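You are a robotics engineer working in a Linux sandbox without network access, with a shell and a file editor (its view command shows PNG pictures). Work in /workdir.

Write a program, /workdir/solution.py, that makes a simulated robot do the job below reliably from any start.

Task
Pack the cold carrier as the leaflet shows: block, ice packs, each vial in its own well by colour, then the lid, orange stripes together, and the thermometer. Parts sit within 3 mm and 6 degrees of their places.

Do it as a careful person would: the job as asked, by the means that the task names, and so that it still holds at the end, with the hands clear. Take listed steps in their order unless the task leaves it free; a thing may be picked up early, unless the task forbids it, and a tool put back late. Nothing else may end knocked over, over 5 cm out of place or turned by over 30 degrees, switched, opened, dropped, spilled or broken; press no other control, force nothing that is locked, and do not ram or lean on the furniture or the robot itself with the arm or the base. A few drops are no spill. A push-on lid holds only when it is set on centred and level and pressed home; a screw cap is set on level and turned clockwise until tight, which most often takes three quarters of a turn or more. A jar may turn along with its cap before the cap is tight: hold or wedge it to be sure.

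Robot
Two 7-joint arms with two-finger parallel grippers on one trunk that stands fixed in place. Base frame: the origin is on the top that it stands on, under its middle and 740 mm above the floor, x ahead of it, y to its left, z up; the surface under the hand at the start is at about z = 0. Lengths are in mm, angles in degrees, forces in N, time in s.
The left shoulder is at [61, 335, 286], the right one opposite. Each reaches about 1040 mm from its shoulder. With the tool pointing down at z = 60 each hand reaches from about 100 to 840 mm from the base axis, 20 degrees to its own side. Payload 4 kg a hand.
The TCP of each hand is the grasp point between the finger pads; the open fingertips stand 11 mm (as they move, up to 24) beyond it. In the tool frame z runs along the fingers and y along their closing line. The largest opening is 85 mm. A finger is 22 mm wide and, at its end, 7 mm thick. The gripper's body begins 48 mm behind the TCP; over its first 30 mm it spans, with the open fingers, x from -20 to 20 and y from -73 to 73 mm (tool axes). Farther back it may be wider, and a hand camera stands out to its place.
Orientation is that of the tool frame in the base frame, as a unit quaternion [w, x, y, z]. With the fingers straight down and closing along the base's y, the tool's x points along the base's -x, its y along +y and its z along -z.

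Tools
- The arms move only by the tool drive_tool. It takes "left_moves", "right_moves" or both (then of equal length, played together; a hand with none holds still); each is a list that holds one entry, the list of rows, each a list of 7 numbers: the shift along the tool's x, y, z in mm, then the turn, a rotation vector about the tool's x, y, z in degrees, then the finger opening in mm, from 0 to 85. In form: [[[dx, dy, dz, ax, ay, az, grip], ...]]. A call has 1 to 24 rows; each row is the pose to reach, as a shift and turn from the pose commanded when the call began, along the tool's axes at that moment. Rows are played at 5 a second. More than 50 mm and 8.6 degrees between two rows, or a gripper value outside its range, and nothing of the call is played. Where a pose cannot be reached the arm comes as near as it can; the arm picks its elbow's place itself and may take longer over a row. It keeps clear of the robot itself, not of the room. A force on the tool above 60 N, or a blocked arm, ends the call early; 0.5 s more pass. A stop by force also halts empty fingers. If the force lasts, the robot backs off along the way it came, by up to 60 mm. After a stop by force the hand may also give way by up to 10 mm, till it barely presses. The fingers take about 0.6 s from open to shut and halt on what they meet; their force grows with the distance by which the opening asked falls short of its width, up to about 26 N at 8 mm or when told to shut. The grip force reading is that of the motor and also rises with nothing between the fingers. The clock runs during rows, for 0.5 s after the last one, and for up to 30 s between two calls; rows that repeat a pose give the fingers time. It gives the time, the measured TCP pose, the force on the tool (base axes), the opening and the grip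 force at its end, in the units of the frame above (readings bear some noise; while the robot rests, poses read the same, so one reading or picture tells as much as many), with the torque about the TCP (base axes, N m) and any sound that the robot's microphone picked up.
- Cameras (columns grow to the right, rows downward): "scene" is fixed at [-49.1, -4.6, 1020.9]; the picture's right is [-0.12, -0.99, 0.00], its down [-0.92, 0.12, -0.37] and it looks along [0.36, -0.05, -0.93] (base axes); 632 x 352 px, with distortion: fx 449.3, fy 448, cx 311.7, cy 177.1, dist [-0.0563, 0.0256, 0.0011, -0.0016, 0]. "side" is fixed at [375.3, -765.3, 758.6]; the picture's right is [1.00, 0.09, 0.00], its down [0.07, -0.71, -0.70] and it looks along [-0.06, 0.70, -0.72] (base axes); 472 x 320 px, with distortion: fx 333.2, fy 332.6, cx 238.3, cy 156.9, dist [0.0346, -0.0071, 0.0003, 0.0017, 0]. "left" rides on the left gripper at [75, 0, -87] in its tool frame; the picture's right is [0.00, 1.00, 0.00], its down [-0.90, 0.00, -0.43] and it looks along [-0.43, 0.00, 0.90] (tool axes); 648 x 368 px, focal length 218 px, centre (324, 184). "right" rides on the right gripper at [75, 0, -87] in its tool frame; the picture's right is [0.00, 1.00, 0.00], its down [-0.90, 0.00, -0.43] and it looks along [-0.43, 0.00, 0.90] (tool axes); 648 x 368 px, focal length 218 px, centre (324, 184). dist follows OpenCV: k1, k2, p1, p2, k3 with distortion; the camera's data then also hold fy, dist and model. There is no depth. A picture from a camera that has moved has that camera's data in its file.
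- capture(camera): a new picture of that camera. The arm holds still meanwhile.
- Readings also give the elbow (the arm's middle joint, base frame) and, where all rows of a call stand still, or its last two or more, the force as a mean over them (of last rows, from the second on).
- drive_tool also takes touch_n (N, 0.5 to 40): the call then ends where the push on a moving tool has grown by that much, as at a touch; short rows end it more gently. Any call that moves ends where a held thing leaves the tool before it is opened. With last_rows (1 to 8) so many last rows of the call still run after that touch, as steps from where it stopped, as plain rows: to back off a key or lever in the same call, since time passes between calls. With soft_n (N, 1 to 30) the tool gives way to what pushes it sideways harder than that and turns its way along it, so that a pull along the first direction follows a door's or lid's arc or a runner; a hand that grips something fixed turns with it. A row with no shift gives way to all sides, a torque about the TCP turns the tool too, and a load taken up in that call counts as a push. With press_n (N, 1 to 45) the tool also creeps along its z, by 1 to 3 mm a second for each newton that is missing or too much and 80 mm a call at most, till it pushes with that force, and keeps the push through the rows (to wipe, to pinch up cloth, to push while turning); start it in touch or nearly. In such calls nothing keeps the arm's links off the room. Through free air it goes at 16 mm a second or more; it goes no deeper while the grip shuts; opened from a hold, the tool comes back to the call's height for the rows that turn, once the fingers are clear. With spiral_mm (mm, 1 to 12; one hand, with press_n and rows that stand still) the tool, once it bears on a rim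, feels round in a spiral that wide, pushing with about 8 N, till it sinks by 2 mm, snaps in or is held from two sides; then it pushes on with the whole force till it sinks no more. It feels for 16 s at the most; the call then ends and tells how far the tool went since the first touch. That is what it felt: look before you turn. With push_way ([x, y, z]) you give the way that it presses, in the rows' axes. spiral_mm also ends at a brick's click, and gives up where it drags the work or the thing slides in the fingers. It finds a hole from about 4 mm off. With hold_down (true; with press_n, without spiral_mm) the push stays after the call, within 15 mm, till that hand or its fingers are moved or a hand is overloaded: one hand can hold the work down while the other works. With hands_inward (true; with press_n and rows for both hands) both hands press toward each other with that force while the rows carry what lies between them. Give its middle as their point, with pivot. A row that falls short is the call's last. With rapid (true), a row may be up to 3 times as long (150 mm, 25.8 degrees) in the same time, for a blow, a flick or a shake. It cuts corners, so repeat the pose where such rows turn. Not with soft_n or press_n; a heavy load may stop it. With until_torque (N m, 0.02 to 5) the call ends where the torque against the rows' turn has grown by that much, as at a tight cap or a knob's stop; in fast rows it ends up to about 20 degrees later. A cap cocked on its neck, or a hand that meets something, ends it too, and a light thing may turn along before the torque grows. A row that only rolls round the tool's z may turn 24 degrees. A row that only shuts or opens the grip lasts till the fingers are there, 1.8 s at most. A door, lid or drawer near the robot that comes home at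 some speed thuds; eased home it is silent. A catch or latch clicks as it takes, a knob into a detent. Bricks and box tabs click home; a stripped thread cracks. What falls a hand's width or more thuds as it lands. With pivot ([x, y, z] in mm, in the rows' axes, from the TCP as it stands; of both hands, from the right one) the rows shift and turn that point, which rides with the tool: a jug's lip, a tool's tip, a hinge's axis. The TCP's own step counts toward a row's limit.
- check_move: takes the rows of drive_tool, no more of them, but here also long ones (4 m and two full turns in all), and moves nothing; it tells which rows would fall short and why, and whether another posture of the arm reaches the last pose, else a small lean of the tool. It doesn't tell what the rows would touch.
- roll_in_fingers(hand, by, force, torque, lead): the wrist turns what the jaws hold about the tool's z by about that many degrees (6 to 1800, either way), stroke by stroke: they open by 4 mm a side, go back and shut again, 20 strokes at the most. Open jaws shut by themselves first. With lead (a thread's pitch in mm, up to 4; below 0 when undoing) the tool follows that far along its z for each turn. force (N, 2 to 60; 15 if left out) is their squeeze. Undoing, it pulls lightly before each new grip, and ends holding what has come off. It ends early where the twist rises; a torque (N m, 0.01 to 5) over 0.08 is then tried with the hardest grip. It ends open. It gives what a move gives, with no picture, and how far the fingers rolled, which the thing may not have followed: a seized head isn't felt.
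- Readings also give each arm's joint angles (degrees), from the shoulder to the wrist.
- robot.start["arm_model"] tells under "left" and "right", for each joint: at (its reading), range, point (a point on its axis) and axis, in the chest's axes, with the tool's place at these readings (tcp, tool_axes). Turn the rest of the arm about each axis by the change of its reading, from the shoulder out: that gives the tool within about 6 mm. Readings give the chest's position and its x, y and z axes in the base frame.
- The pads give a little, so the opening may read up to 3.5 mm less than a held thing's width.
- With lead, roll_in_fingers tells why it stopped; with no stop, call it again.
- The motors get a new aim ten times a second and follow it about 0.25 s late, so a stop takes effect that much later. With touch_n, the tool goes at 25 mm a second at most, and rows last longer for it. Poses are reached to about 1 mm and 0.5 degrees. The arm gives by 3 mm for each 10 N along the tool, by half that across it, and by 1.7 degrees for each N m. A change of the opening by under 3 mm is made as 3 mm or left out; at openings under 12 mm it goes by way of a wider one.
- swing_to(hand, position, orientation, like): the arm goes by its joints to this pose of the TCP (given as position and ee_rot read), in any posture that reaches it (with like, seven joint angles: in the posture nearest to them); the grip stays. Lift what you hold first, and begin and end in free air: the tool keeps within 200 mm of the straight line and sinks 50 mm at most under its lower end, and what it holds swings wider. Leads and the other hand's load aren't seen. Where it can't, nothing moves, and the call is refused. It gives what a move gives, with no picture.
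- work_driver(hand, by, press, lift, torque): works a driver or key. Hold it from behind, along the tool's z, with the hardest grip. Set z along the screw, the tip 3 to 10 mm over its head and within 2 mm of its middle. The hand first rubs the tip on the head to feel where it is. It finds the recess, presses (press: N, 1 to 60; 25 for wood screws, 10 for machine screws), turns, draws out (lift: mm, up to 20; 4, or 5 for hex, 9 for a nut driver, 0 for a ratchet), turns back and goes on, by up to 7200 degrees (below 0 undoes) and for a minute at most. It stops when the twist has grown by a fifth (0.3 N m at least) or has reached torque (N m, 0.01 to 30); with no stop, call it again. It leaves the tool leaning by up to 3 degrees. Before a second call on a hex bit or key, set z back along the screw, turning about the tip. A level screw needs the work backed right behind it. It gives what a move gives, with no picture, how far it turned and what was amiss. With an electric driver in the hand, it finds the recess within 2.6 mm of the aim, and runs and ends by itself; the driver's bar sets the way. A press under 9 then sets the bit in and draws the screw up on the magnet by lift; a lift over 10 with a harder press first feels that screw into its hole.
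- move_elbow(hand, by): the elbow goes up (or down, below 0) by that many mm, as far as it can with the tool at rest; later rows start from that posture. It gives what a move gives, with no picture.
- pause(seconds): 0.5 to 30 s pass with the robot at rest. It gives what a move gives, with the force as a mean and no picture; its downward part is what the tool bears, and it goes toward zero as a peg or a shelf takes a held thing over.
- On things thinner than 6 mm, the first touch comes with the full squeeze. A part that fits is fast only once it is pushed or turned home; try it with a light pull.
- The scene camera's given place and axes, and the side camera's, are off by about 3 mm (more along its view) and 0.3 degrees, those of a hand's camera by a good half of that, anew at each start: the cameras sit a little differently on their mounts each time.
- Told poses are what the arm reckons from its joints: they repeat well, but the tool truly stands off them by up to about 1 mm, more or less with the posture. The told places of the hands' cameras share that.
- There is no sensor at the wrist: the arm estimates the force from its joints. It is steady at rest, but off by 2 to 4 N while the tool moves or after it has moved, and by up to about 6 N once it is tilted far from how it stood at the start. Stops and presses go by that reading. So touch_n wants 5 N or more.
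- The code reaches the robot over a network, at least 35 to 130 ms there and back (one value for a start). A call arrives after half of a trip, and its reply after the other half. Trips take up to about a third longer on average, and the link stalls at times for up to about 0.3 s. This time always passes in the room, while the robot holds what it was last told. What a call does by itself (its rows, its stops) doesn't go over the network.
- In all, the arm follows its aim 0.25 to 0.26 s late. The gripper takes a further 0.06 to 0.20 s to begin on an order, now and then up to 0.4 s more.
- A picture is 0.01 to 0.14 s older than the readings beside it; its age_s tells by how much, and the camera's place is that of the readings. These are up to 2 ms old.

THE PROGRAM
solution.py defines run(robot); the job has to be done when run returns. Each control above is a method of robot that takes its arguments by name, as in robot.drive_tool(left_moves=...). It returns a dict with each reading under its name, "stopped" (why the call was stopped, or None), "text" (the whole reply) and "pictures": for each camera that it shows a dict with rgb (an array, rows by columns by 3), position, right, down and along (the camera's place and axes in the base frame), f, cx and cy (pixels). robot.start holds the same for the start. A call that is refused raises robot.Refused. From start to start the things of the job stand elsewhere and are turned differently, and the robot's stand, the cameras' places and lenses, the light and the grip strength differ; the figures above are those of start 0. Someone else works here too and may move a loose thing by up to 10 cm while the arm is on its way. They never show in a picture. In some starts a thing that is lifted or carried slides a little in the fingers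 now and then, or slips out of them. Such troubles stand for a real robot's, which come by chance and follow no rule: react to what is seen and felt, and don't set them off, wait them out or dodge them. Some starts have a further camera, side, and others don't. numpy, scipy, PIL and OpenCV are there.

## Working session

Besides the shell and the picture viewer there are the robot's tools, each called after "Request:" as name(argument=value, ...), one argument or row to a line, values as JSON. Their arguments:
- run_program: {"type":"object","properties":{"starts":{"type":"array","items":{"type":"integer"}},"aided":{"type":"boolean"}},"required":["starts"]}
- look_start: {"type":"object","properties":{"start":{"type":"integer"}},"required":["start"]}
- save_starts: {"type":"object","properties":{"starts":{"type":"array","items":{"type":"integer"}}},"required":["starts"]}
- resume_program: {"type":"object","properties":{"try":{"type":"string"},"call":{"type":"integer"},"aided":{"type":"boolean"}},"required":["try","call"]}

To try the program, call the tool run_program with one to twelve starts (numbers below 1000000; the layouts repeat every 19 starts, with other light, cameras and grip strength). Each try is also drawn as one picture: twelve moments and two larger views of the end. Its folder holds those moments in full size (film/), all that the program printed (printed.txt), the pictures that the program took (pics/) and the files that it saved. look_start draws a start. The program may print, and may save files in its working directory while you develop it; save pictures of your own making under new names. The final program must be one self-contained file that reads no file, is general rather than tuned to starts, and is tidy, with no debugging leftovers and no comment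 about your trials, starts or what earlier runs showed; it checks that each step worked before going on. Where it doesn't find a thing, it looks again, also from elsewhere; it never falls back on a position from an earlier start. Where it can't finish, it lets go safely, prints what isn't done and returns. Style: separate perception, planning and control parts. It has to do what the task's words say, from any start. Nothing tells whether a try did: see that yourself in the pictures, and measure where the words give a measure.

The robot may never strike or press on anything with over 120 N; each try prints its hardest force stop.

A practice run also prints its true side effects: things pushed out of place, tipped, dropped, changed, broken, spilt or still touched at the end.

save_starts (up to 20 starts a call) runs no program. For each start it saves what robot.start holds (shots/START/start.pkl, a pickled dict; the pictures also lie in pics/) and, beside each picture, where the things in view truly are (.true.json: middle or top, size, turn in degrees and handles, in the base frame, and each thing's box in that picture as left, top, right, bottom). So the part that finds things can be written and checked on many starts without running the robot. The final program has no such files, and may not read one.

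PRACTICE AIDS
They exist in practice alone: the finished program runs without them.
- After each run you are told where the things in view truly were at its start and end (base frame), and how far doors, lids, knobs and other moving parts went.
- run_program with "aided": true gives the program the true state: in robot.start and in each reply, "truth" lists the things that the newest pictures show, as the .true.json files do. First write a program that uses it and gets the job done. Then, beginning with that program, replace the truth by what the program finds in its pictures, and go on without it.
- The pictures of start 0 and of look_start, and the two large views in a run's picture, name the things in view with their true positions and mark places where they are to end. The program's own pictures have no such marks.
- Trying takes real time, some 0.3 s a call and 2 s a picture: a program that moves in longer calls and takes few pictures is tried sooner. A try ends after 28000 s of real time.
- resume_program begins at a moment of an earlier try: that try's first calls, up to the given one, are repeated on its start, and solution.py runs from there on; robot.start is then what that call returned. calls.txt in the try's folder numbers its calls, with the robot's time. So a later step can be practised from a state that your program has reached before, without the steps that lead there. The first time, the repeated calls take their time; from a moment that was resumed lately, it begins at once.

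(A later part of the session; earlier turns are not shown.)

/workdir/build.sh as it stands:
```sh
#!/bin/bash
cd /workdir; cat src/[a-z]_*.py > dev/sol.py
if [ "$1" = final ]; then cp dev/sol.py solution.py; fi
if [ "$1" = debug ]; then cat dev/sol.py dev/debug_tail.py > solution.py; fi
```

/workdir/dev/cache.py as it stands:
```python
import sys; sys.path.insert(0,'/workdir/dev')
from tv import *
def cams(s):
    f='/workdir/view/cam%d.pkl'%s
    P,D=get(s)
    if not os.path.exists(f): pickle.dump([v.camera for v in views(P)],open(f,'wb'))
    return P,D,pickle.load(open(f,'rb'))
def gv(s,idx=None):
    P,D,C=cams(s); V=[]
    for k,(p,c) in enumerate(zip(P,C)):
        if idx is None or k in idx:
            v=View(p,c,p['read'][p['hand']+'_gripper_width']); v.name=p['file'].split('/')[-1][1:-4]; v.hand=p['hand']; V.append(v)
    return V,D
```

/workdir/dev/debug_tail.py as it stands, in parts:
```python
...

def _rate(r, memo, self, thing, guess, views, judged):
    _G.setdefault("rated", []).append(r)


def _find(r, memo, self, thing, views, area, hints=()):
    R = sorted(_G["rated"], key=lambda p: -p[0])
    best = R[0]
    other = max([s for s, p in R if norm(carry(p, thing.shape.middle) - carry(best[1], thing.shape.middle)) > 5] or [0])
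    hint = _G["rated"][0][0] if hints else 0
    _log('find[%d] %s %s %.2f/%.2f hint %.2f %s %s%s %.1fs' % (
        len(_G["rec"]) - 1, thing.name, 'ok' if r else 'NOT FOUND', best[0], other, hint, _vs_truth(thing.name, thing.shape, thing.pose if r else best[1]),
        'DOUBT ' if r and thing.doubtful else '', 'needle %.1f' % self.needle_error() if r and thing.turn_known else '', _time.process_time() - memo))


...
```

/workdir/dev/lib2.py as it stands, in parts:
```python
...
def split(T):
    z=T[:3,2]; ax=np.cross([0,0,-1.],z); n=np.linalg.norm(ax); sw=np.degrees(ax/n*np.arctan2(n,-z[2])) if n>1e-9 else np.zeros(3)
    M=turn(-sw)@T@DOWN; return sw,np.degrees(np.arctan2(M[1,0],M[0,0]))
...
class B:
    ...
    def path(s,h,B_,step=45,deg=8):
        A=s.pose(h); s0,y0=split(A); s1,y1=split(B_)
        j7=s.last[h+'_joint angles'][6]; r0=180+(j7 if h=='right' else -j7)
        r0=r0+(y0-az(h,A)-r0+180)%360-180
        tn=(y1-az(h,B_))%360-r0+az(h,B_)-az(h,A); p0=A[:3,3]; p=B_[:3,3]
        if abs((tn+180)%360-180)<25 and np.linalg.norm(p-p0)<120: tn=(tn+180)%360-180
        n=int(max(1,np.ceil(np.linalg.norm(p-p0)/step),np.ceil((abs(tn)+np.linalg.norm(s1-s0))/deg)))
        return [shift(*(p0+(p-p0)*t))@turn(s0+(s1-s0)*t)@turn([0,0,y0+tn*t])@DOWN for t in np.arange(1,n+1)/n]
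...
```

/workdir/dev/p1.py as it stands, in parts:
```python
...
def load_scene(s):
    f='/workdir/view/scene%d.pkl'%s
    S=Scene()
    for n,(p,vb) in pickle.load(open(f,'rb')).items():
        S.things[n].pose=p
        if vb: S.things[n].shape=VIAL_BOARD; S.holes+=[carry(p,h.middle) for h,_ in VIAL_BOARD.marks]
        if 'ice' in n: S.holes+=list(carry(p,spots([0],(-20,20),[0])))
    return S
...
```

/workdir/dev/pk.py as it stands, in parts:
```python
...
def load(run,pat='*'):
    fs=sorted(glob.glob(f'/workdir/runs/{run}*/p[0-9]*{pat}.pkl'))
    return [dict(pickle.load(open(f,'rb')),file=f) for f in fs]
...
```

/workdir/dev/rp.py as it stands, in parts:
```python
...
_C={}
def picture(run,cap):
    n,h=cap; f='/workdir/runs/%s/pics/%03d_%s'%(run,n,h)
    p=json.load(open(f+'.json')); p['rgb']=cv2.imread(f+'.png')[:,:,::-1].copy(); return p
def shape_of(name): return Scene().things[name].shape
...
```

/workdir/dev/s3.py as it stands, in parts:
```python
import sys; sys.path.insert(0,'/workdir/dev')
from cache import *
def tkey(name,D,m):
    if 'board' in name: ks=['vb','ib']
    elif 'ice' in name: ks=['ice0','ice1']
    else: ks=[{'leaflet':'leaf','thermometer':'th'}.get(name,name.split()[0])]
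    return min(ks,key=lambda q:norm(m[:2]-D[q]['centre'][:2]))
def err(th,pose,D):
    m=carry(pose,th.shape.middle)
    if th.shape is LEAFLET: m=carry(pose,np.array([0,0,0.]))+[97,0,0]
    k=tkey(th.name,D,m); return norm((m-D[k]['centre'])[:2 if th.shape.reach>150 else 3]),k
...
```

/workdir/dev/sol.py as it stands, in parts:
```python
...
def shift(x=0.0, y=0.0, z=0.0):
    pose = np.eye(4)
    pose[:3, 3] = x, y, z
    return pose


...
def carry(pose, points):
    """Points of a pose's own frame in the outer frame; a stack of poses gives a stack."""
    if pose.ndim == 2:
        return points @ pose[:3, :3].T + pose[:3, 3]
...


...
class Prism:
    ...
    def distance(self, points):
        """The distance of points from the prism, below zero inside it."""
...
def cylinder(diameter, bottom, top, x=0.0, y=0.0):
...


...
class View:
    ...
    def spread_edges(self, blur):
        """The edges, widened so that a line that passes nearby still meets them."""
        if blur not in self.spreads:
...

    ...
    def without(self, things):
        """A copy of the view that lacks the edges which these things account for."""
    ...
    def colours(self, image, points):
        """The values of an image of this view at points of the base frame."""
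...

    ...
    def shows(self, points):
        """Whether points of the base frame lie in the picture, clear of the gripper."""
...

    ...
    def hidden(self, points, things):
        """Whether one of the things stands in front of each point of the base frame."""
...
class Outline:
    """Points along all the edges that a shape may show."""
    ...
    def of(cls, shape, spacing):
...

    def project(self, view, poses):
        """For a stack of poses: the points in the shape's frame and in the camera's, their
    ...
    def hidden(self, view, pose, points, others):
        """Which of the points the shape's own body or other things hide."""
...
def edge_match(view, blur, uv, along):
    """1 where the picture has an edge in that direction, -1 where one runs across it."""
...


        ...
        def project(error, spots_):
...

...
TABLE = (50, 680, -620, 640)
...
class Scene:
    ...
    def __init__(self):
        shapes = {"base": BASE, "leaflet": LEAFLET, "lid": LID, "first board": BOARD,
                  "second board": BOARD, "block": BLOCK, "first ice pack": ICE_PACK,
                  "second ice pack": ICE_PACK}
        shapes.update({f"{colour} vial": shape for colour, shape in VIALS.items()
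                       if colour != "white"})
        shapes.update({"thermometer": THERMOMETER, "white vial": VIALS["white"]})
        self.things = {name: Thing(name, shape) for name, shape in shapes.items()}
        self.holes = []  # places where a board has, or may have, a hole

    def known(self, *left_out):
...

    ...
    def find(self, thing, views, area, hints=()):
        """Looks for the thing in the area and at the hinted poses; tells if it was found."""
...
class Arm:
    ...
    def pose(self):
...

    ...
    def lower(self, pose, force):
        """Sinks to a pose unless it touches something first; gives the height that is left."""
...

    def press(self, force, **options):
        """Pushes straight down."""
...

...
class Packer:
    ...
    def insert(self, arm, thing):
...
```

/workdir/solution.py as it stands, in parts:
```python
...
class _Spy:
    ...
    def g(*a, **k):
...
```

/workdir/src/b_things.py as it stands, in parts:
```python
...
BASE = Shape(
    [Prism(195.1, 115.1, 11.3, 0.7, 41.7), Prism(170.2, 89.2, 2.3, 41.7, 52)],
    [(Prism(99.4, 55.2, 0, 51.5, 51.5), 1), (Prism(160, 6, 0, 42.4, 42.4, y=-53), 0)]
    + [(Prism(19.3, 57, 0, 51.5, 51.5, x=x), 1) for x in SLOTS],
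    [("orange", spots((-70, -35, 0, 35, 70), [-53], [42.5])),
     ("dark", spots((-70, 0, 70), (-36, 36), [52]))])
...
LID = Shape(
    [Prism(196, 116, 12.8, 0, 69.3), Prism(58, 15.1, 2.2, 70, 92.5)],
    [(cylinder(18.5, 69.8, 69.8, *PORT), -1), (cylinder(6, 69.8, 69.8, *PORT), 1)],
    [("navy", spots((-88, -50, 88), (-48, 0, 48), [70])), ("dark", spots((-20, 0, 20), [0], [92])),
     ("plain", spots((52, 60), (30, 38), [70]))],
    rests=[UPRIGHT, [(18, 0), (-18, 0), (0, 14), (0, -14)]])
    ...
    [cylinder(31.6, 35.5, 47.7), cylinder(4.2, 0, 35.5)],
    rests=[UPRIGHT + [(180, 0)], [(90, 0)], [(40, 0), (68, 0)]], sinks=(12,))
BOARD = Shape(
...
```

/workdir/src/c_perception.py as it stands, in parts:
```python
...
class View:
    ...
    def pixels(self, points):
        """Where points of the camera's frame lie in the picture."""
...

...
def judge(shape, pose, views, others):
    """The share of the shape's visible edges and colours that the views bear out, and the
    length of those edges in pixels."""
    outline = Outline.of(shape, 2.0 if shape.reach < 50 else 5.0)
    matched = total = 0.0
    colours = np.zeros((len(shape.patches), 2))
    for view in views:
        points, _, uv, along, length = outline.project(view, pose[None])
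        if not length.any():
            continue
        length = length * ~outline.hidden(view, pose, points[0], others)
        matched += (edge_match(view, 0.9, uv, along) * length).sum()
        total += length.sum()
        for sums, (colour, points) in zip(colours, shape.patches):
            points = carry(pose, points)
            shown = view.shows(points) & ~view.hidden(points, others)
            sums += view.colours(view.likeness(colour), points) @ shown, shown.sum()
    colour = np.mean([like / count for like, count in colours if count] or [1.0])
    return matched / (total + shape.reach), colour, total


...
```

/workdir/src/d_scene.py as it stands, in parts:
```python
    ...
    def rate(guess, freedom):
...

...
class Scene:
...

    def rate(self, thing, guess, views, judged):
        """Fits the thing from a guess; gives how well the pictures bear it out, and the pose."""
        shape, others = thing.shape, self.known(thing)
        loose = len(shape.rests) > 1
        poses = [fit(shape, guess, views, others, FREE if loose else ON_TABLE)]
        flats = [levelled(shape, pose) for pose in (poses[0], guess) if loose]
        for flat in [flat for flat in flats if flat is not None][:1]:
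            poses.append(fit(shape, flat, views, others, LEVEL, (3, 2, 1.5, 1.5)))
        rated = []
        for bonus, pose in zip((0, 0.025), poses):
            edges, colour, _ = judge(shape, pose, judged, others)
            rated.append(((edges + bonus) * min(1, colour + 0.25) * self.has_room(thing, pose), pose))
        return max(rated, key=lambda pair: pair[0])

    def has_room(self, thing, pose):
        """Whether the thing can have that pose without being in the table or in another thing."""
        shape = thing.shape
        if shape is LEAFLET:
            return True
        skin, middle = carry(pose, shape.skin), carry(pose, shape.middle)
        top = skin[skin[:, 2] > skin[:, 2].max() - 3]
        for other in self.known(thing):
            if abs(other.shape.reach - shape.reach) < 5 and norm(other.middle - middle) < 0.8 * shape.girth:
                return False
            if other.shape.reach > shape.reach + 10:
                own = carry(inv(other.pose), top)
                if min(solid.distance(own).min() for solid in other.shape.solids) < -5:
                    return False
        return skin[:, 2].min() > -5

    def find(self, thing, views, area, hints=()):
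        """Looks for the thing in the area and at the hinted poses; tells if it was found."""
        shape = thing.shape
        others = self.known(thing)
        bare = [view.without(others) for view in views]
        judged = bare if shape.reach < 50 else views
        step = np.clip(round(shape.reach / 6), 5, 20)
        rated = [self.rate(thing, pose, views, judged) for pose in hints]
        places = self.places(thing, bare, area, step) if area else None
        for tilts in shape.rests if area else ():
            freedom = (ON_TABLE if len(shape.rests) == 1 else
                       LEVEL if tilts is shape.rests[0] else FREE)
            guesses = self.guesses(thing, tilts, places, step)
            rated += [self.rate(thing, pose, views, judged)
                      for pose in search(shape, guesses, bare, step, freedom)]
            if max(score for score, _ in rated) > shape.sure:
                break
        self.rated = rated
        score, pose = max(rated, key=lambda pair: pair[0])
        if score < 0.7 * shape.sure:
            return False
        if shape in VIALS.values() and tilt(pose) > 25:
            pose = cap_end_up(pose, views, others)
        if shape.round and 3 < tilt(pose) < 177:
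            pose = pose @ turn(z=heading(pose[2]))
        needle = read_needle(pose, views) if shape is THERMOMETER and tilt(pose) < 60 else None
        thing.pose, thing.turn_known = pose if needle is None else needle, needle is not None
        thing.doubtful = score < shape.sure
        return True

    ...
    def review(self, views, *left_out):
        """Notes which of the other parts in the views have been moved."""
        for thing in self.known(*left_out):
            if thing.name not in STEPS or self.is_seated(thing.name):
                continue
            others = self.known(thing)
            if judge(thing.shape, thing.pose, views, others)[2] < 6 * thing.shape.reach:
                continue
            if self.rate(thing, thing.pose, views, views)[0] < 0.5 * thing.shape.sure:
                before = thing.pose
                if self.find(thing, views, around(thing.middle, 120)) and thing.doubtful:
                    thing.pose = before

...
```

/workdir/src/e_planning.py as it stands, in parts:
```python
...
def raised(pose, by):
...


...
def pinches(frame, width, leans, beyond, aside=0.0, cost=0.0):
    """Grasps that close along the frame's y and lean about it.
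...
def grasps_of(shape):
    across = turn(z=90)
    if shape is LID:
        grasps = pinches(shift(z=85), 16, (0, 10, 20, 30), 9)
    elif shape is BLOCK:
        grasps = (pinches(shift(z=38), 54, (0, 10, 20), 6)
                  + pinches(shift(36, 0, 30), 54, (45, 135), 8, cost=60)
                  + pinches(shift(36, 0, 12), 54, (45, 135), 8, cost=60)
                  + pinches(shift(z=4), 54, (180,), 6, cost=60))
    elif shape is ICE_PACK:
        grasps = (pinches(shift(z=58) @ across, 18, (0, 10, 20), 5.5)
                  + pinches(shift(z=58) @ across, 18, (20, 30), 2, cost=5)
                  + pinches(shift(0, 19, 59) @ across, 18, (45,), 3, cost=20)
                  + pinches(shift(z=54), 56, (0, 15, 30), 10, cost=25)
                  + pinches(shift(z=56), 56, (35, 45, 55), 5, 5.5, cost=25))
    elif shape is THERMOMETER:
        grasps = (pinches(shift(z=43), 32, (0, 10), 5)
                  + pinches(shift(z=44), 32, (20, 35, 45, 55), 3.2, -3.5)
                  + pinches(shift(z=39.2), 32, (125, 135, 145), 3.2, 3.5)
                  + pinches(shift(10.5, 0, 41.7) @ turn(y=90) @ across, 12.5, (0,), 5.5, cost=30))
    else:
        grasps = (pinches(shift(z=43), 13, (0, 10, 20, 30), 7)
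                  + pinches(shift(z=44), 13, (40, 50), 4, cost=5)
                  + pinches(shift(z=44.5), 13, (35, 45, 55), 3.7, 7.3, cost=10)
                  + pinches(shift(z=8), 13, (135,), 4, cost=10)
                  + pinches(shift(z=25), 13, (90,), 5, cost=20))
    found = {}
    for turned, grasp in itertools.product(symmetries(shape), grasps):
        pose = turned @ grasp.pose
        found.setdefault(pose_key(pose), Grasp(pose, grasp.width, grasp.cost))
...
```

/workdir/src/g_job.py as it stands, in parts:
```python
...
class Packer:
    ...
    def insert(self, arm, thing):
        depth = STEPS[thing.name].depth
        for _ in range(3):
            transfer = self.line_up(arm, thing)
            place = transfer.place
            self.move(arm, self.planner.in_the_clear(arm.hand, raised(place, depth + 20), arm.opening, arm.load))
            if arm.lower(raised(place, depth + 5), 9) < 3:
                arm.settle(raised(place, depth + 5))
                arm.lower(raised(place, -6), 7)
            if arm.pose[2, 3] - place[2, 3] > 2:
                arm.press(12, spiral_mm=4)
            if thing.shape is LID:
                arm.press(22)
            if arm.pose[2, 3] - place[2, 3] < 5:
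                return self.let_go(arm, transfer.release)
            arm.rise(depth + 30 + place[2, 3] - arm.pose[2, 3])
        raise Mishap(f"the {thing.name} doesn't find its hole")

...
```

```bash
cd /workdir && python3 - <<'EOF'
p='dev/rp.py'; s=open(p).read()
s=s.replace("""    n,h=cap; f='/workdir/runs/%s/pics/%03d_%s'%(run,n,h)
""","""    n,h=cap; d='/workdir/runs/%s/'%run
    if ('p',run) not in _C:
        caps=[int(l.split()[0]) for l in open(d+'calls.txt') if 'capture' in l]
        fs=sorted((f[:-4] for f in glob.glob(d+'pics/*.png') if not os.path.basename(f).startswith('000')),key=lambda f:int(os.path.basename(f).split('_')[0]))
        _C['p',run]=dict(zip(caps[-len(fs):],fs))
    f=_C['p',run][n]
""")
open(p,'w').write(s)
EOF
python3 dev/rp.py 011 24 29 33 41 16 38
```

```text
24 first ice pack True 0.34 [  0.71   0.96 355.53] [3.1000e-01 9.6000e-01 3.5553e+02]
29 second ice pack False 0.25 [  0.72   0.98 361.64] [2.2000e-01 9.8000e-01 3.6164e+02]
33 second ice pack False 0.25 [  0.7    0.99 351.51] [2.2000e-01 9.9000e-01 3.5151e+02]
41 green vial False 0.15 [  0.47   0.99 232.06] [1.3000e-01 9.9000e-01 2.3206e+02]
16 block [np.float64(0.08), np.float64(0.66)]
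38 green vial [np.float64(0.49), np.float64(0.46)]
```

View /workdir/view/rp.png

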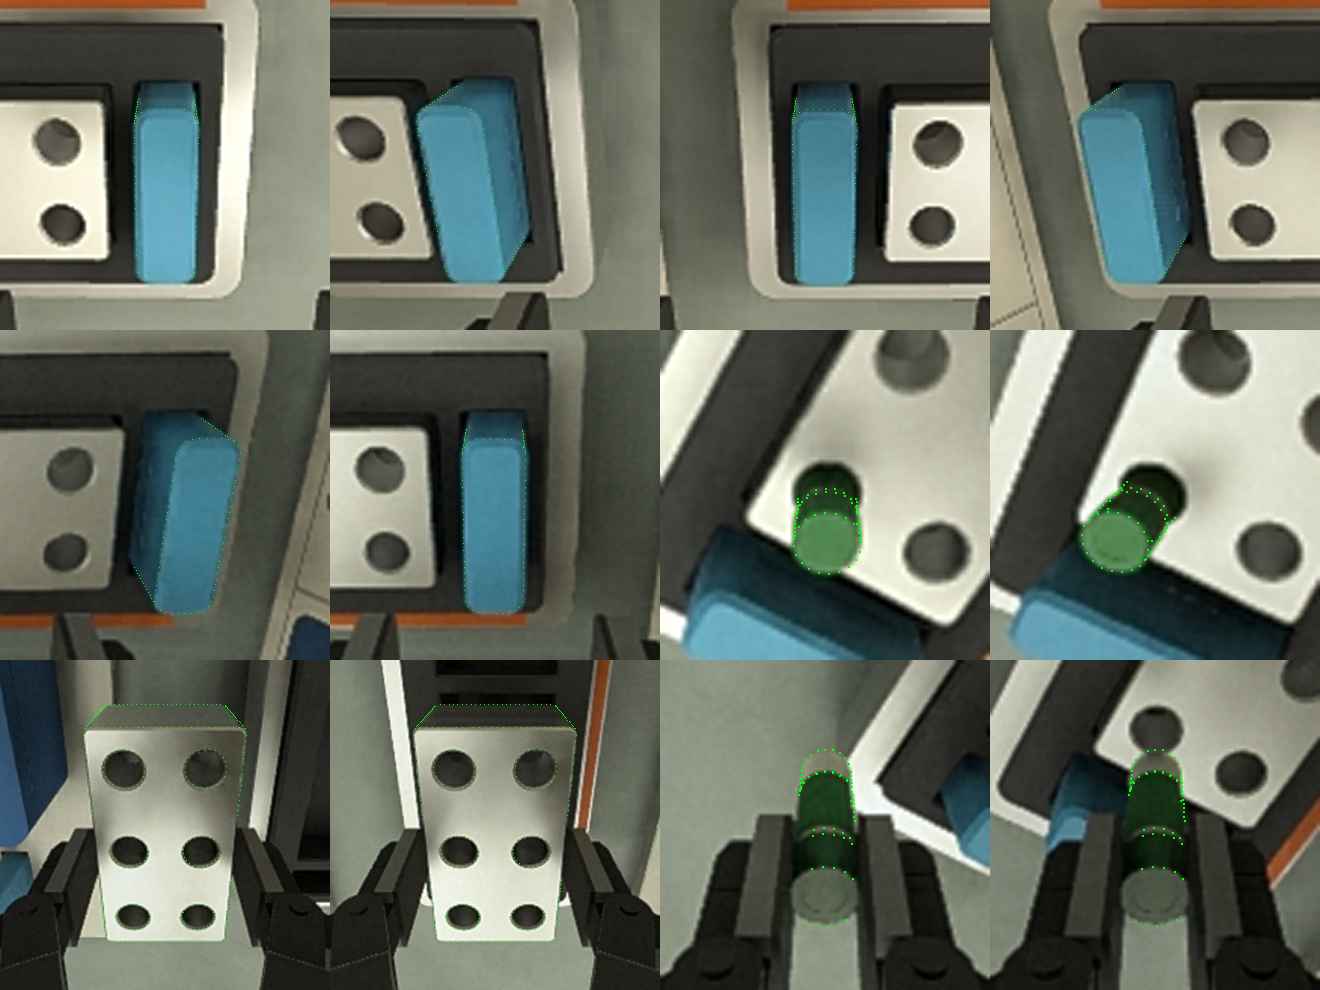

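```bash
cd /workdir && export OMP_NUM_THREADS=1 OPENBLAS_NUM_THREADS=1 && cat > dev/cl.py <<'EOF'
import sys; sys.path.insert(0,'/workdir/dev')
from s3 import *
from p1 import load_scene
def clutter(shape,pose,views):
    a=np.radians(np.arange(0,360,10)); ring=np.column_stack([np.cos(a),np.sin(a),0*a])
    pts=carry(pose,shape.middle)+np.vstack([ring*(shape.reach+d) for d in (8,14,20,26)])
    tot=np.zeros(2)
    for v in views:
        sh=v.shows(pts)
        if sh.any():
            e=norm(v.colours(v.spread_edges(0.9),pts),axis=1); tot+=(e>0.45)@sh,sh.sum()
    return tot[0]/max(tot[1],1)
for s in map(int,sys.argv[1:]):
    V,D=gv(s,range(2,14)); out=[]
    for n in ('thermometer','white vial'):
        S=load_scene(s); th=S.things[n]; th.pose=None
        if n=='thermometer': S.things['white vial'].pose=None
        sure=th.shape.sure; th.shape.sure=9; S.find(th,V,TABLE); th.shape.sure=sure
        bare=[v.without(S.known(th)) for v in V]
        Rr=sorted(S.rated,key=lambda q:-q[0]); tr=[q for q in Rr if err(th,q[1],D)[0]<6][:1]; fa=[q for q in Rr if err(th,q[1],D)[0]>30][:3]
        out.append(n[:2]+' T '+' '.join('%.2f/%.2f'%(q[0],clutter(th.shape,q[1],bare)) for q in tr)+' F '+' '.join('%.2f/%.2f(%d,%d)'%(q[0],clutter(th.shape,q[1],bare),*q[1][:2,3]) for q in fa))
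    print(s,' | '.join(out),flush=True)
EOF
(python3 dev/cl.py 59 60 61 62 63 64 65 66 67 68 > /tmp/a.txt 2>&1 & python3 dev/cl.py 69 70 71 72 73 74 75 76 77 > /tmp/b.txt 2>&1; wait); cat /tmp/a.txt /tmp/b.txt
```

```text
59 th T 0.49/0.01 F 0.26/0.01(522,605) 0.26/0.01(554,641) 0.22/0.01(535,608) | wh T 0.39/0.01 F 0.30/0.01(623,-453) 0.22/0.01(564,622) 0.21/0.01(64,-383)
60 th T 0.54/0.00 F 0.29/0.01(524,586) 0.28/0.02(624,594) 0.25/0.01(521,590) | wh T 0.49/0.00 F 0.29/0.01(518,594) 0.29/0.01(568,592) 0.28/0.01(567,514)
61 th T 0.53/0.01 F 0.35/0.01(472,536) 0.34/0.01(473,484) 0.34/0.01(473,504) | wh T 0.50/0.01 F 0.49/0.01(514,473) 0.48/0.01(514,530) 0.47/0.01(515,486)
62 th T 0.50/0.01 F 0.34/0.01(532,585) 0.30/0.02(624,594) 0.29/0.00(625,165) | wh T 0.58/0.00 F 0.28/0.01(562,516) 0.27/0.01(561,491) 0.26/0.01(561,452)
63 th T 0.42/0.00 F 0.31/0.01(534,584) 0.25/0.01(521,584) 0.24/0.01(521,590) | wh T 0.55/0.01 F 0.43/0.01(574,605) 0.31/0.02(675,605) 0.28/0.01(617,643)
64 th T 0.47/0.01 F 0.33/0.01(531,591) 0.33/0.01(614,595) 0.32/0.02(624,595) | wh T 0.45/0.01 F 0.31/0.01(616,647) 0.30/0.01(561,473) 0.29/0.01(560,515)
65 th T 0.50/0.01 F 0.28/0.01(523,609) 0.28/0.01(535,607) 0.27/0.01(555,655) | wh T 0.58/0.00 F 0.28/0.01(563,596) 0.27/0.01(616,-595) 0.21/0.01(619,-518)
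66 th T 0.45/0.01 F 0.24/0.01(585,642) 0.19/0.00(355,-385) 0.18/0.01(495,597) | wh T 0.41/0.01 F 0.38/0.01(590,606) 0.38/0.01(640,606) 0.31/0.01(447,596)
67 th T 0.42/0.00 F 0.31/0.01(536,646) 0.28/0.01(555,630) 0.22/0.01(523,633) | wh T 0.53/0.00 F 0.26/0.01(565,623) 0.26/0.01(630,-520) 0.26/0.01(631,-580)
68 th T 0.32/0.01 F 0.34/0.01(620,594) 0.29/0.01(523,586) 0.24/0.01(525,586) | wh T 0.38/0.01 F 0.27/0.01(567,456) 0.25/0.01(567,464) 0.25/0.01(566,507)
69 th T 0.38/0.01 F 0.27/0.01(555,640) 0.27/0.01(524,608) 0.27/0.01(579,-614) | wh T 0.53/0.00 F 0.25/0.01(564,596) 0.25/0.01(566,622) 0.22/0.01(64,-382)
70 th T 0.40/0.01 F 0.29/0.01(571,574) 0.27/0.01(571,567) 0.27/0.01(620,591) | wh T 0.51/0.00 F 0.35/0.01(622,600) 0.34/0.01(666,607) 0.30/0.01(567,463)
71 th T 0.49/0.01 F 0.29/0.01(540,-614) 0.29/0.01(541,-616) 0.26/0.01(553,-614) | wh T 0.50/0.01 F 0.42/0.01(648,-295) 0.41/0.01(647,-262) 0.40/0.01(647,-306)
72 th T 0.45/0.01 F 0.33/0.01(615,594) 0.30/0.01(617,596) 0.30/0.02(625,594) | wh T 0.56/0.00 F 0.29/0.01(619,650) 0.29/0.01(619,600) 0.27/0.01(562,585)
73 th T 0.53/0.01 F 0.30/0.01(527,586) 0.29/0.01(522,584) 0.26/0.01(538,441) | wh T 0.55/0.01 F 0.26/0.01(520,583) 0.25/0.01(566,423) 0.24/0.01(564,469)
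74 th T 0.51/0.01 F 0.17/0.01(499,601) 0.16/0.01(564,616) 0.15/0.01(428,604) | wh T 0.48/0.01 F 0.37/0.01(586,606) 0.28/0.01(397,595) 0.28/0.01(587,599)
75 th T 0.50/0.00 F 0.25/0.01(575,-585) 0.24/0.01(522,613) 0.24/0.01(522,607) | wh T 0.55/0.01 F 0.28/0.01(611,-556) 0.28/0.01(609,-584) 0.26/0.01(617,-525)
76 th T 0.47/0.01 F 0.30/0.01(628,163) 0.29/0.01(631,163) 0.29/0.01(532,584) | wh T 0.44/0.01 F 0.30/0.01(567,593) 0.28/0.01(616,645) 0.27/0.01(619,599)
77 th T 0.47/0.01 F 0.28/0.01(535,606) 0.27/0.01(523,606) 0.26/0.01(554,641) | wh T 0.55/0.00 F 0.25/0.01(614,-595) 0.23/0.01(619,-574) 0.22/0.01(623,-539)
```

```bash
cd /workdir && export OMP_NUM_THREADS=1 OPENBLAS_NUM_THREADS=1 && cat > dev/cl0.py <<'EOF'
import sys; sys.path.insert(0,'/workdir/dev')
from s3 import *
from p1 import load_scene
for s in map(int,sys.argv[1:]):
    V,D=gv(s,range(2,14)); out={}
    for n in ('thermometer','white vial'):
        S=load_scene(s); th=S.things[n]; th.pose=None
        if n=='thermometer': S.things['white vial'].pose=None
        sure=th.shape.sure; th.shape.sure=9; S.find(th,V,TABLE); th.shape.sure=sure
        Rr=sorted(S.rated,key=lambda q:-q[0]); out[n]=([q for q in Rr if err(th,q[1],D)[0]<6][:1],[q for q in Rr if err(th,q[1],D)[0]>30][:6])
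    pickle.dump(out,open('/workdir/view/cand%d.pkl'%s,'wb'))
EOF
cat > dev/cl.py <<'EOF'
import sys; sys.path.insert(0,'/workdir/dev')
from s3 import *
from p1 import load_scene
def clutter(shape,pose,views):
    a=np.radians(np.arange(0,360,10)); ring=np.column_stack([np.cos(a),np.sin(a),0*a])
    pts=carry(pose,shape.middle)+np.vstack([ring*(shape.reach+d) for d in (8,14,20,26)])
    tot=np.zeros(2)
    for v in views:
        sh=v.shows(pts)
        if sh.any():
            e=norm(v.colours(v.spread_edges(0.9),pts),axis=1); tot+=((e>0.45)&sh).sum(),sh.sum()
    return tot[0]/max(tot[1],1)
def direc(shape,pose,views,others):
    outline = Outline.of(shape, 2.0); m=np.zeros(2); t=np.zeros(2)
    for view in views:
        points, _, uv, along, length = outline.project(view, pose[None])
        if not length.any(): continue
        length = (length * ~outline.hidden(view, pose, points[0], others))[0]
        e=edge_match(view, 0.9, uv, along)[0]; d=(along[0,:,0]+1j*along[0,:,1])**2; main=(d*length).sum(); c=(d*np.conj(main)).real>0
        m+=[(e*length)[c].sum(),(e*length)[~c].sum()]; t+=[length[c].sum(),length[~c].sum()]
    return m/(t+shape.reach/2)
for s in map(int,sys.argv[1:]):
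    V,D=gv(s,range(2,14)); out=[]; C=pickle.load(open('/workdir/view/cand%d.pkl'%s,'rb'))
    for n in ('thermometer','white vial'):
        S=load_scene(s); th=S.things[n]; th.pose=None
        if n=='thermometer': S.things['white vial'].pose=None
        O=S.known(th); bare=[v.without(O) for v in V]
        f=lambda q:'%2.0f c%2.0f d%2.0f,%2.0f'%(q[0]*100,100*clutter(th.shape,q[1],bare),*(100*direc(th.shape,q[1],bare,O)))
        out.append(n[:2]+' T '+' '.join(map(f,C[n][0]))+' F '+'; '.join(map(f,C[n][1][:3])))
    print(s,' | '.join(out),flush=True)
EOF
(python3 dev/cl0.py 59 60 61 62 63 64 65 66 67 68  & python3 dev/cl0.py 69 70 71 72 73 74 75 76 77 ; wait);(python3 dev/cl.py 59 60 61 62 63 64 65 66 67 68 > /tmp/a.txt 2>&1 & python3 dev/cl.py 69 70 71 72 73 74 75 76 77 > /tmp/b.txt 2>&1; wait); cat /tmp/a.txt /tmp/b.txt
```

```text
59 th T 49 c 4 d46,48 F 26 c12 d29,15; 26 c11 d28,22; 22 c 7 d21,-0 | wh T 39 c 1 d42,18 F 30 c14 d42,-17; 22 c10 d30,-8; 21 c13 d27,-6
60 th T 54 c 1 d51,53 F 29 c 9 d30,20; 28 c 4 d32,-2; 25 c10 d27,16 | wh T 49 c 1 d46,47 F 29 c10 d24,36; 29 c10 d23,37; 28 c14 d42,-25
61 th T 53 c 3 d56,50 F 35 c13 d40,16; 34 c18 d59,-12; 34 c15 d68,-12 | wh T 50 c 1 d51,37 F 49 c11 d68,-24; 48 c12 d69,-26; 47 c11 d66,-27
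62 th T 50 c 1 d48,46 F 34 c 8 d32, 5; 30 c 6 d35,-2; 29 c 2 d36,-13 | wh T 58 c 1 d56,53 F 28 c15 d36,-8; 27 c14 d37, 3; 26 c14 d36, 2
63 th T 42 c 1 d41,36 F 31 c 9 d29, 4; 25 c12 d22,23; 24 c10 d25,20 | wh T 55 c 2 d52,55 F 43 c16 d37,51; 31 c11 d30,26; 28 c12 d33, 6
64 th T 47 c 3 d48,40 F 33 c 7 d32,-0; 33 c10 d35, 3; 32 c 7 d36,-0 | wh T 45 c 1 d41,48 F 31 c 9 d35,20; 30 c13 d38,-8; 29 c15 d38,-9
65 th T 50 c 2 d54,44 F 28 c14 d34,10; 28 c10 d26, 1; 27 c15 d29,24 | wh T 58 c 2 d55,56 F 28 c10 d37,-3; 27 c10 d47,-22; 21 c 9 d39,-25
66 th T 45 c 6 d46,38 F 24 c 4 d27,17; 19 c 1 d19,12; 18 c14 d27, 2 | wh T 41 c 7 d37,43 F 38 c 9 d38,30; 38 c 9 d38,29; 31 c17 d33,16
67 th T 42 c 3 d46,21 F 31 c12 d30, 2; 28 c11 d29,18; 22 c 9 d21,-5 | wh T 53 c 1 d52,44 F 26 c 8 d36,-11; 26 c 8 d36,-7; 26 c 7 d36,-7
68 th T 32 c 2 d29,39 F 34 c11 d36,17; 29 c10 d30,26; 24 c13 d22,36 | wh T 38 c 2 d30,55 F 27 c16 d41,-25; 25 c15 d43,-20; 25 c14 d43,-20
69 th T 38 c 4 d40,34 F 27 c14 d30,22; 27 c10 d30,10; 27 c 8 d24,37 | wh T 53 c 1 d51,48 F 25 c 9 d37,-11; 25 c 9 d34,-10; 22 c11 d27,-4
70 th T 40 c 3 d39,35 F 29 c 9 d29,30; 27 c 9 d29,22; 27 c 9 d25,24 | wh T 51 c 1 d50,45 F 35 c 9 d45, 2; 34 c 9 d31,34; 30 c16 d49,-19
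71 th T 49 c 5 d53,43 F 29 c 6 d27,27; 29 c 6 d26,27; 26 c 5 d27, 6 | wh T 50 c 2 d51,36 F 42 c 7 d60,-16; 41 c 7 d60,-15; 40 c 7 d60,-14
72 th T 45 c 4 d48,40 F 33 c10 d32,12; 30 c11 d29,35; 30 c 8 d33, 3 | wh T 56 c 1 d52,58 F 29 c11 d35, 5; 29 c11 d34, 7; 27 c 8 d36,-10
73 th T 53 c 2 d49,52 F 30 c12 d30,28; 29 c12 d31,18; 26 c11 d21,43 | wh T 55 c 2 d55,47 F 26 c16 d18,44; 25 c 9 d35,-12; 24 c12 d32,-10
74 th T 51 c 3 d51,51 F 17 c13 d15, 8; 16 c 6 d16,10; 15 c14 d12,14 | wh T 48 c 2 d48,36 F 37 c 7 d39,21; 28 c14 d29,19; 28 c10 d32,14
75 th T 50 c 0 d49,45 F 25 c 7 d24,33; 24 c14 d27,10; 24 c13 d31, 8 | wh T 55 c 2 d53,54 F 28 c11 d46,-16; 28 c12 d41, 0; 26 c11 d41,-19
76 th T 47 c 1 d48,37 F 30 c 1 d38,-12; 29 c 2 d37,-11; 29 c10 d27, 3 | wh T 44 c 2 d37,55 F 30 c13 d28,24; 28 c10 d35, 7; 27 c10 d32, 2
77 th T 47 c 2 d50,34 F 28 c 9 d26, 1; 27 c11 d30,14; 26 c15 d28,22 | wh T 55 c 1 d52,52 F 25 c12 d36,-6; 23 c 4 d41,-21; 22 c 5 d42,-26
```

```bash
cd /workdir && export OMP_NUM_THREADS=1 OPENBLAS_NUM_THREADS=1 && python3 - <<'EOF'
def sub(p,a,b,n=1):
    s=open(p).read(); assert s.count(a)>=1,(p,a); open(p,'w').write(s.replace(a,b) if n==0 else s.replace(a,b,n))
c='src/c_perception.py'; d='src/d_scene.py'; e='src/e_planning.py'; g='src/g_job.py'; b='src/b_things.py'
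sub(c,'''    length of those edges in pixels."""
    outline = Outline.of(shape, 2.0 if shape.reach < 50 else 5.0)
    matched = total = 0.0
''','''    length of those edges in pixels. Edges across the main direction count apart, since a long
    line alone proves little."""
    outline = Outline.of(shape, 2.0 if shape.reach < 50 else 5.0)
    matched, total = np.zeros((2, 2))
''')
sub(c,'''        length = length * ~outline.hidden(view, pose, points[0], others)
        matched += (edge_match(view, 0.9, uv, along) * length).sum()
        total += length.sum()
''','''        length = length[0] * ~outline.hidden(view, pose, points[0], others)
        doubled = (along[0] @ [1, 1j]) ** 2
        lengthwise = (doubled * np.conj(doubled @ length)).real > 0
        groups = np.array([lengthwise, ~lengthwise]) * length
        matched += groups @ edge_match(view, 0.9, uv, along)[0]
        total += groups.sum(axis=1)
''')
sub(c,'''    return matched / (total + shape.reach), colour, total
''','''    return matched / (total + shape.reach / 2) @ [0.6, 0.4], colour, total.sum()


def clutter(shape, pose, views):
    """The share of a shape's surroundings that is covered with edges."""
    ring = cylinder(2, 0, 0).ring(0.17)[1] @ np.eye(2, 3)
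    points = carry(pose, shape.middle) + np.vstack([ring * (shape.reach + gap) for gap in (8, 14, 20, 26)])
    busy = np.concatenate([norm(view.colours(view.spread_edges(0.9), points), axis=1)[view.shows(points)]
                           for view in views]) > 0.45
    return busy.sum() / (len(busy) + 1)
''')
sub(d,'''    def rate(self, thing, guess, views, judged):
        """Fits the thing from a guess; gives how well the pictures bear it out, and the pose."""
''','''    def rate(self, thing, guess, views, bare):
        """Fits the thing from a guess; gives how well the pictures bear it out, and the pose.

        A small thing outside the carrier has to show in the bare views, which lack the edges
        of all other things, and has to stand out from its surroundings.
        """
''')
sub(d,'''            edges, colour, _ = judge(shape, pose, judged, others)
''','''            alone = shape.reach < 50 and not self.in_carrier(carry(pose, shape.middle))
            edges, colour, _ = judge(shape, pose, bare if alone else views, others)
            edges -= 2 * max(0, clutter(shape, pose, bare) - 0.04) if alone else 0
''')
sub(d,'''    def has_room(self, thing, pose):''','''    def in_carrier(self, point):
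        base = self.things["base"].pose
        return base is not None and (np.abs(carry(inv(base), point))[:2] < BASE.solids[0].half[:2]).all()

    def has_room(self, thing, pose):''')
sub(d,'''                own = carry(inv(other.pose), top)
                if min(solid.distance(own).min() for solid in other.shape.solids) < -5:
                    return False
''','''                own = carry(inv(other.pose), top)
                gaps = np.min([solid.distance(own) for solid in other.shape.solids], axis=0)
                if gaps.min() < -5 or gaps.max() < 6:
                    return False
''')
sub(d,'''        judged = bare if shape.reach < 50 else views
''','')
sub(d,'views, judged)','views, bare)',0)
sub(d,'''            if self.rate(thing, thing.pose, views, views)[0] < 0.5 * thing.shape.sure:''',
'''            bare = [view.without(others) for view in views]
            if self.rate(thing, thing.pose, views, bare)[0] < 0.5 * thing.shape.sure:''')
sub(b,'''[(40, 0), (68, 0)]], sinks=(12,))''','''[(40, 0), (68, 0)]], sinks=(12,), sure=0.4)''')
sub(e,'pinches(shift(z=85), 16, (0, 10, 20, 30), 9)','pinches(shift(z=85), 16, (0,), 12) + pinches(shift(z=85), 16, (10, 20, 30), 9)')
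sub(e,'pinches(shift(z=38), 54, (0, 10, 20), 6)','pinches(shift(z=38), 54, (0,), 8.5) + pinches(shift(z=38), 54, (10, 20), 6)')
sub(e,'pinches(shift(z=58) @ across, 18, (0, 10, 20), 5.5)','pinches(shift(z=58) @ across, 18, (0,), 6.5) + pinches(shift(z=58) @ across, 18, (10, 20), 5)')
sub(e,'pinches(shift(z=43), 32, (0, 10), 5)','pinches(shift(z=43), 32, (0,), 6.5) + pinches(shift(z=43), 32, (10,), 5)')
sub(e,'pinches(shift(z=43), 13, (0, 10, 20, 30), 7)','pinches(shift(z=42), 13, (0, 10), 9) + pinches(shift(z=43), 13, (20, 30), 7)')
sub(g,'''            if arm.pose[2, 3] - place[2, 3] > 2:
                arm.press(12, spiral_mm=4)
            if thing.shape is LID:
                arm.press(22)
            if arm.pose[2, 3] - place[2, 3] < 5:
''','''            if arm.pose[2, 3] - place[2, 3] > 2:
                arm.press(12, spiral_mm=4)
            if thing.shape is LID and arm.pose[2, 3] - place[2, 3] > -4:
                arm.press(22)
            if -4 < arm.pose[2, 3] - place[2, 3] < 5:
''')
sub(g,'arm.lower(raised(place, -6), 7)','arm.lower(raised(place, -8), 7)')
sub('dev/debug_tail.py','guess, views, judged','guess, views, bare')
EOF
./build.sh debug; python3 dev/rp.py 011 14 24 29 33 41 16 38 37; (python3 dev/s3.py "range(2,14)" 59 60 61 62 63 64 65 66 67 68 > /tmp/a.txt & python3 dev/s3.py "range(2,14)" 69 70 71 72 73 74 75 76 77 > /tmp/b.txt; wait); cat /tmp/a.txt /tmp/b.txt | sed 's/([0-9]*s)//g'
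```

```text
14 white vial True 0.42 [4.1000e-01 1.0000e+00 4.7326e+02] [4.0000e-01 1.0000e+00 4.7326e+02]
24 first ice pack True 0.71 [  0.68   0.96 355.53] [2.9000e-01 9.6000e-01 3.5553e+02]
29 second ice pack True 0.72 [  0.69   0.98 361.64] [2.2000e-01 9.8000e-01 3.6164e+02]
33 second ice pack True 0.7 [  0.68   0.99 351.51] [2.2000e-01 9.9000e-01 3.5151e+02]
41 green vial True 0.49 [  0.47   0.99 232.06] [1.3000e-01 9.9000e-01 2.3206e+02]
16 block [np.float64(0.07), np.float64(0.66)]
38 green vial [np.float64(0.48), np.float64(0.45)]
37 green vial True 0.44 [  0.56   0.98 394.31] [  0.41   0.98 394.31]
59 27s VB ('vb', 0) base 64/37 leaf 65/23 lid 71/11 ib 70/0 vb 70/34 block 63/36 ice1 67/0 ice0 63/0 green 61/0 red 58/0 yellow 52/0 black 60/5 blue 60/7 th 49/18 white 35/18
60 24s VB ('vb', 0) base 58/24 leaf 54/32 lid 72/10 ib 65/0 vb 64/27 block 60/31 ice1 66/0 ice0 64/0 green 55/0 red 55/0 yellow 37/12 black 55/15 blue 55/4 th 55/0 white 49/6
61 22s VB ('vb', 0) base 62/28 leaf 66/31 lid 71/17 ib 63/0 vb 54/22 block 65/32 ice1 60/0 ice0 55/-16 green 59/0 red 55/0 yellow 44/0 black 59/6 blue 59/6 **th 53/7 e4 t9 white 48/20
62 21s VB ('vb', 0) base 66/40 leaf 63/38 lid 72/10 ib 69/0 vb 68/27 block 61/36 ice1 69/0 ice0 66/0 green 50/0 red 62/0 yellow 59/0 black 61/8 blue 64/6 th 50/0 white 57/14
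63 24s VB ('vb', 0) base 65/35 leaf 59/32 lid 69/12 vb 71/38 ib 68/48 block 63/34 ice1 66/0 ice0 64/0 green 57/0 red 57/0 yellow 39/13 black 59/10 blue 58/5 th 42/5 white 56/5
64 21s VB ('vb', 0) base 63/36 leaf 55/33 lid 73/11 vb 69/35 ib 69/32 block 56/29 ice1 66/0 ice0 66/0 green 50/0 red 55/0 yellow 46/0 black 54/12 blue 59/7 th 47/-0 white 46/12
65 21s VB ('vb', 0) base 64/34 leaf 65/34 lid 72/0 ib 71/30 vb 66/34 block 64/31 ice1 67/0 ice0 64/0 green 52/0 red 59/0 yellow 51/0 black 64/9 blue 64/5 th 50/13 white 58/12
66 36s VB ('vb', 0) base 60/28 leaf 60/27 lid 74/21 ib 62/24 vb 56/24 block 65/32 ice1 58/0 ice0 54/-18 green 53/0 red 48/0 yellow 50/0 black 57/7 blue 56/5 th 40/19 white 37/33
67 28s VB ('vb', 0) base 60/32 leaf 66/31 lid 74/16 ib 69/31 vb 65/26 block 63/35 ice1 62/0 ice0 61/0 green 47/0 red 56/0 yellow 48/0 black 58/1 blue 60/5 th 38/20 white 51/11
68 27s VB ('vb', 0) base 62/33 leaf 56/26 lid 75/23 vb 67/0 ib 67/36 block 63/33 ice1 66/0 ice0 64/0 green 52/0 red 57/0 yellow 56/0 black 58/16 blue 58/8 **th 33/29 e5 t86 white 42/11
69 28s VB ('vb', 0) base 64/35 leaf 63/30 lid 73/10 ib 68/0 vb 65/0 block 63/34 ice1 66/0 ice0 63/0 green 51/0 red 55/0 yellow 56/0 black 52/10 blue 59/3 th 36/17 white 52/8
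70 27s VB ('vb', 0) base 61/29 leaf 58/30 lid 75/11 vb 69/36 ib 68/40 block 56/29 ice1 68/0 ice0 65/0 green 52/0 red 58/0 yellow 49/0 black 59/15 blue 59/5 th 40/18 white 50/19
71 22s VB ('vb', 0) base 61/29 leaf 59/29 lid 76/15 vb 59/30 ib 56/26 block 58/32 ice1 55/0 ice0 58/0 green 54/0 red 50/0 yellow 45/0 black 53/7 blue 54/6 th 47/6 white 49/24
72 21s VB ('vb', 0) base 66/31 leaf 64/32 lid 76/21 vb 73/32 ib 72/44 block 63/33 ice1 70/0 ice0 66/0 green 59/0 red 57/0 yellow 56/0 black 61/14 blue 58/37 th 44/1 white 57/12
73 21s VB ('vb', 0) base 64/34 leaf 64/38 lid 69/10 vb 71/0 ib 68/32 block 62/32 ice1 65/0 ice0 61/0 green 60/0 red 62/0 yellow 49/0 black 63/11 blue 62/4 th 53/16 white 54/9
74 25s VB ('vb', 0) base 58/27 leaf 69/24 lid 78/20 ib 67/26 vb 63/28 block 67/38 ice1 60/0 ice0 58/0 green 56/0 red 58/0 yellow 36/10 black 60/7 blue 59/6 th 51/11 white 46/22
75 21s VB ('vb', 0) base 60/29 leaf 67/30 lid 71/16 ib 67/28 vb 61/28 block 63/32 ice1 63/0 ice0 61/0 green 60/0 red 53/0 yellow 52/0 black 56/7 blue 59/8 th 50/5 white 56/12
76 27s VB ('vb', 0) base 65/38 leaf 66/37 lid 76/11 ib 72/23 vb 62/27 block 65/32 ice1 69/0 ice0 68/0 green 39/8 red 59/0 yellow 36/8 black 62/7 blue 60/37 th 46/-0 white 47/10
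77 21s VB ('vb', 0) base 61/32 leaf 62/29 lid 69/20 vb 66/29 ib 65/28 block 63/34 ice0 61/0 ice1 57/0 green 58/0 red 54/0 yellow 51/0 black 57/7 blue 59/8 th 46/9 white 55/2
```

```bash
cd /workdir
cat > dev/lg.sh <<'EOF'
#!/bin/bash
# compact log: drop plain moves
f=$(ls -d /workdir/runs/$1* | head -1)/log.txt
grep -v '^  #[0-9]* [0-9]*s [lr] n[0-9]* ([^)]*) g[0-9]* w[0-9.]* F\[[^]]*\] j\[[^]]*\] *$' $f | grep -v "touch_n': 9} *$" | sed 's/ j\[[^]]*\]//' | cut -c1-${2:-200}
EOF
chmod +x dev/lg.sh
```

```text
(no output)
```

Request:
run_program(
  starts=[0],
  aided=true,
)

```text
start 0: the program ran to its end; ended at 526 s after 397 calls; force stops 0; side effects: cc probe is still touched; picture: runs/012_start0/film.png
truly, at the start (base frame, mm): cold carrier base middle [408.0, -63.0, 26.0], turned 1.0 degrees; cold block middle [458.0, -204.0, 37.0], turned 87.0 degrees; cold carrier lid middle [447.0, 208.0, 63.0], turned -90.0 degrees; frozen vial middle [362.0, -233.0, 29.0], turned -90.0 degrees; frozen vial middle [362.0, -308.0, 29.0], turned -90.0 degrees; frozen vial middle [337.0, -446.0, 25.0], turned 2.0 degrees; frozen vial middle [297.0, -233.0, 29.0], turned -90.0 degrees; frozen vial middle [240.0, -323.0, 25.0], turned 106.0 degrees; frozen vial middle [251.0, -446.0, 25.0], turned -2.0 degrees; ice pack middle [307.0, 258.0, 37.0], turned -90.0 degrees; ice pack middle [307.0, 158.0, 37.0], turned -90.0 degrees; dial thermometer middle [462.0, -383.0, 28.0], turned -90.0 degrees; vial board middle [387.0, -308.0, 19.0], turned -90.0 degrees; ice pack board middle [387.0, 208.0, 8.0], turned -90.0 degrees; cold carrier leaflet middle [644.0, -50.0, 133.0], turned -90.0 degrees; teal t-shirt middle [404.0, 480.0, 49.0],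 its own corners (two of the hem, then the upper outer ends) [[413.0, 387.0, 10.0], [385.0, 490.0, 7.0], [534.0, 399.0, 17.0], [344.0, 412.0, 6.0]], the middle of its top edge [436.0, 589.0, 10.0], 12% lying open
truly, at the end (base frame, mm): cold carrier base middle [408.0, -62.0, 26.0], turned 0.0 degrees; cold block middle [408.0, -63.0, 45.0], turned 0.0 degrees; cold carrier lid middle [408.0, -62.0, 89.0], turned 1.0 degrees; frozen vial middle [409.0, -77.0, 65.0], turned -72.0 degrees; frozen vial middle [443.0, -76.0, 65.0], turned -59.0 degrees; frozen vial middle [375.0, -49.0, 65.0], turned 43.0 degrees; frozen vial middle [409.0, -49.0, 65.0], turned -72.0 degrees; frozen vial middle [442.0, -49.0, 65.0], turned 119.0 degrees; frozen vial middle [374.0, -76.0, 65.0], turned 89.0 degrees; ice pack middle [476.0, -62.0, 49.0], turned -179.0 degrees; ice pack middle [340.0, -63.0, 49.0], turned -180.0 degrees; dial thermometer middle [332.0, -560.0, 284.0], turned -92.0 degrees; teal t-shirt middle [404.0, 480.0, 49.0], its own corners (two of the hem, then the upper outer ends) [[413.0, 387.0, 10.0], [385.0, 490.0, 7.0], [534.0, 399.0, 17.0], [344.0, 412.0, 6.0]], the middle of its top edge [436.0, 589.0, 10.0], 12% lying open; laundry basket middle [427.0, 488.0, 43.0], turned 0.0 degrees; vial board middle [387.0, -308.0, 19.0], turned -90.0 degrees
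Trying again: the left arm was stopped on its way.
Trying again: the thermometer can't be put in the way it is held.
Stopped: the thermometer can't be put in the way it is held. Not done: thermometer.
calls 397 time 526.1 cpu 56
```

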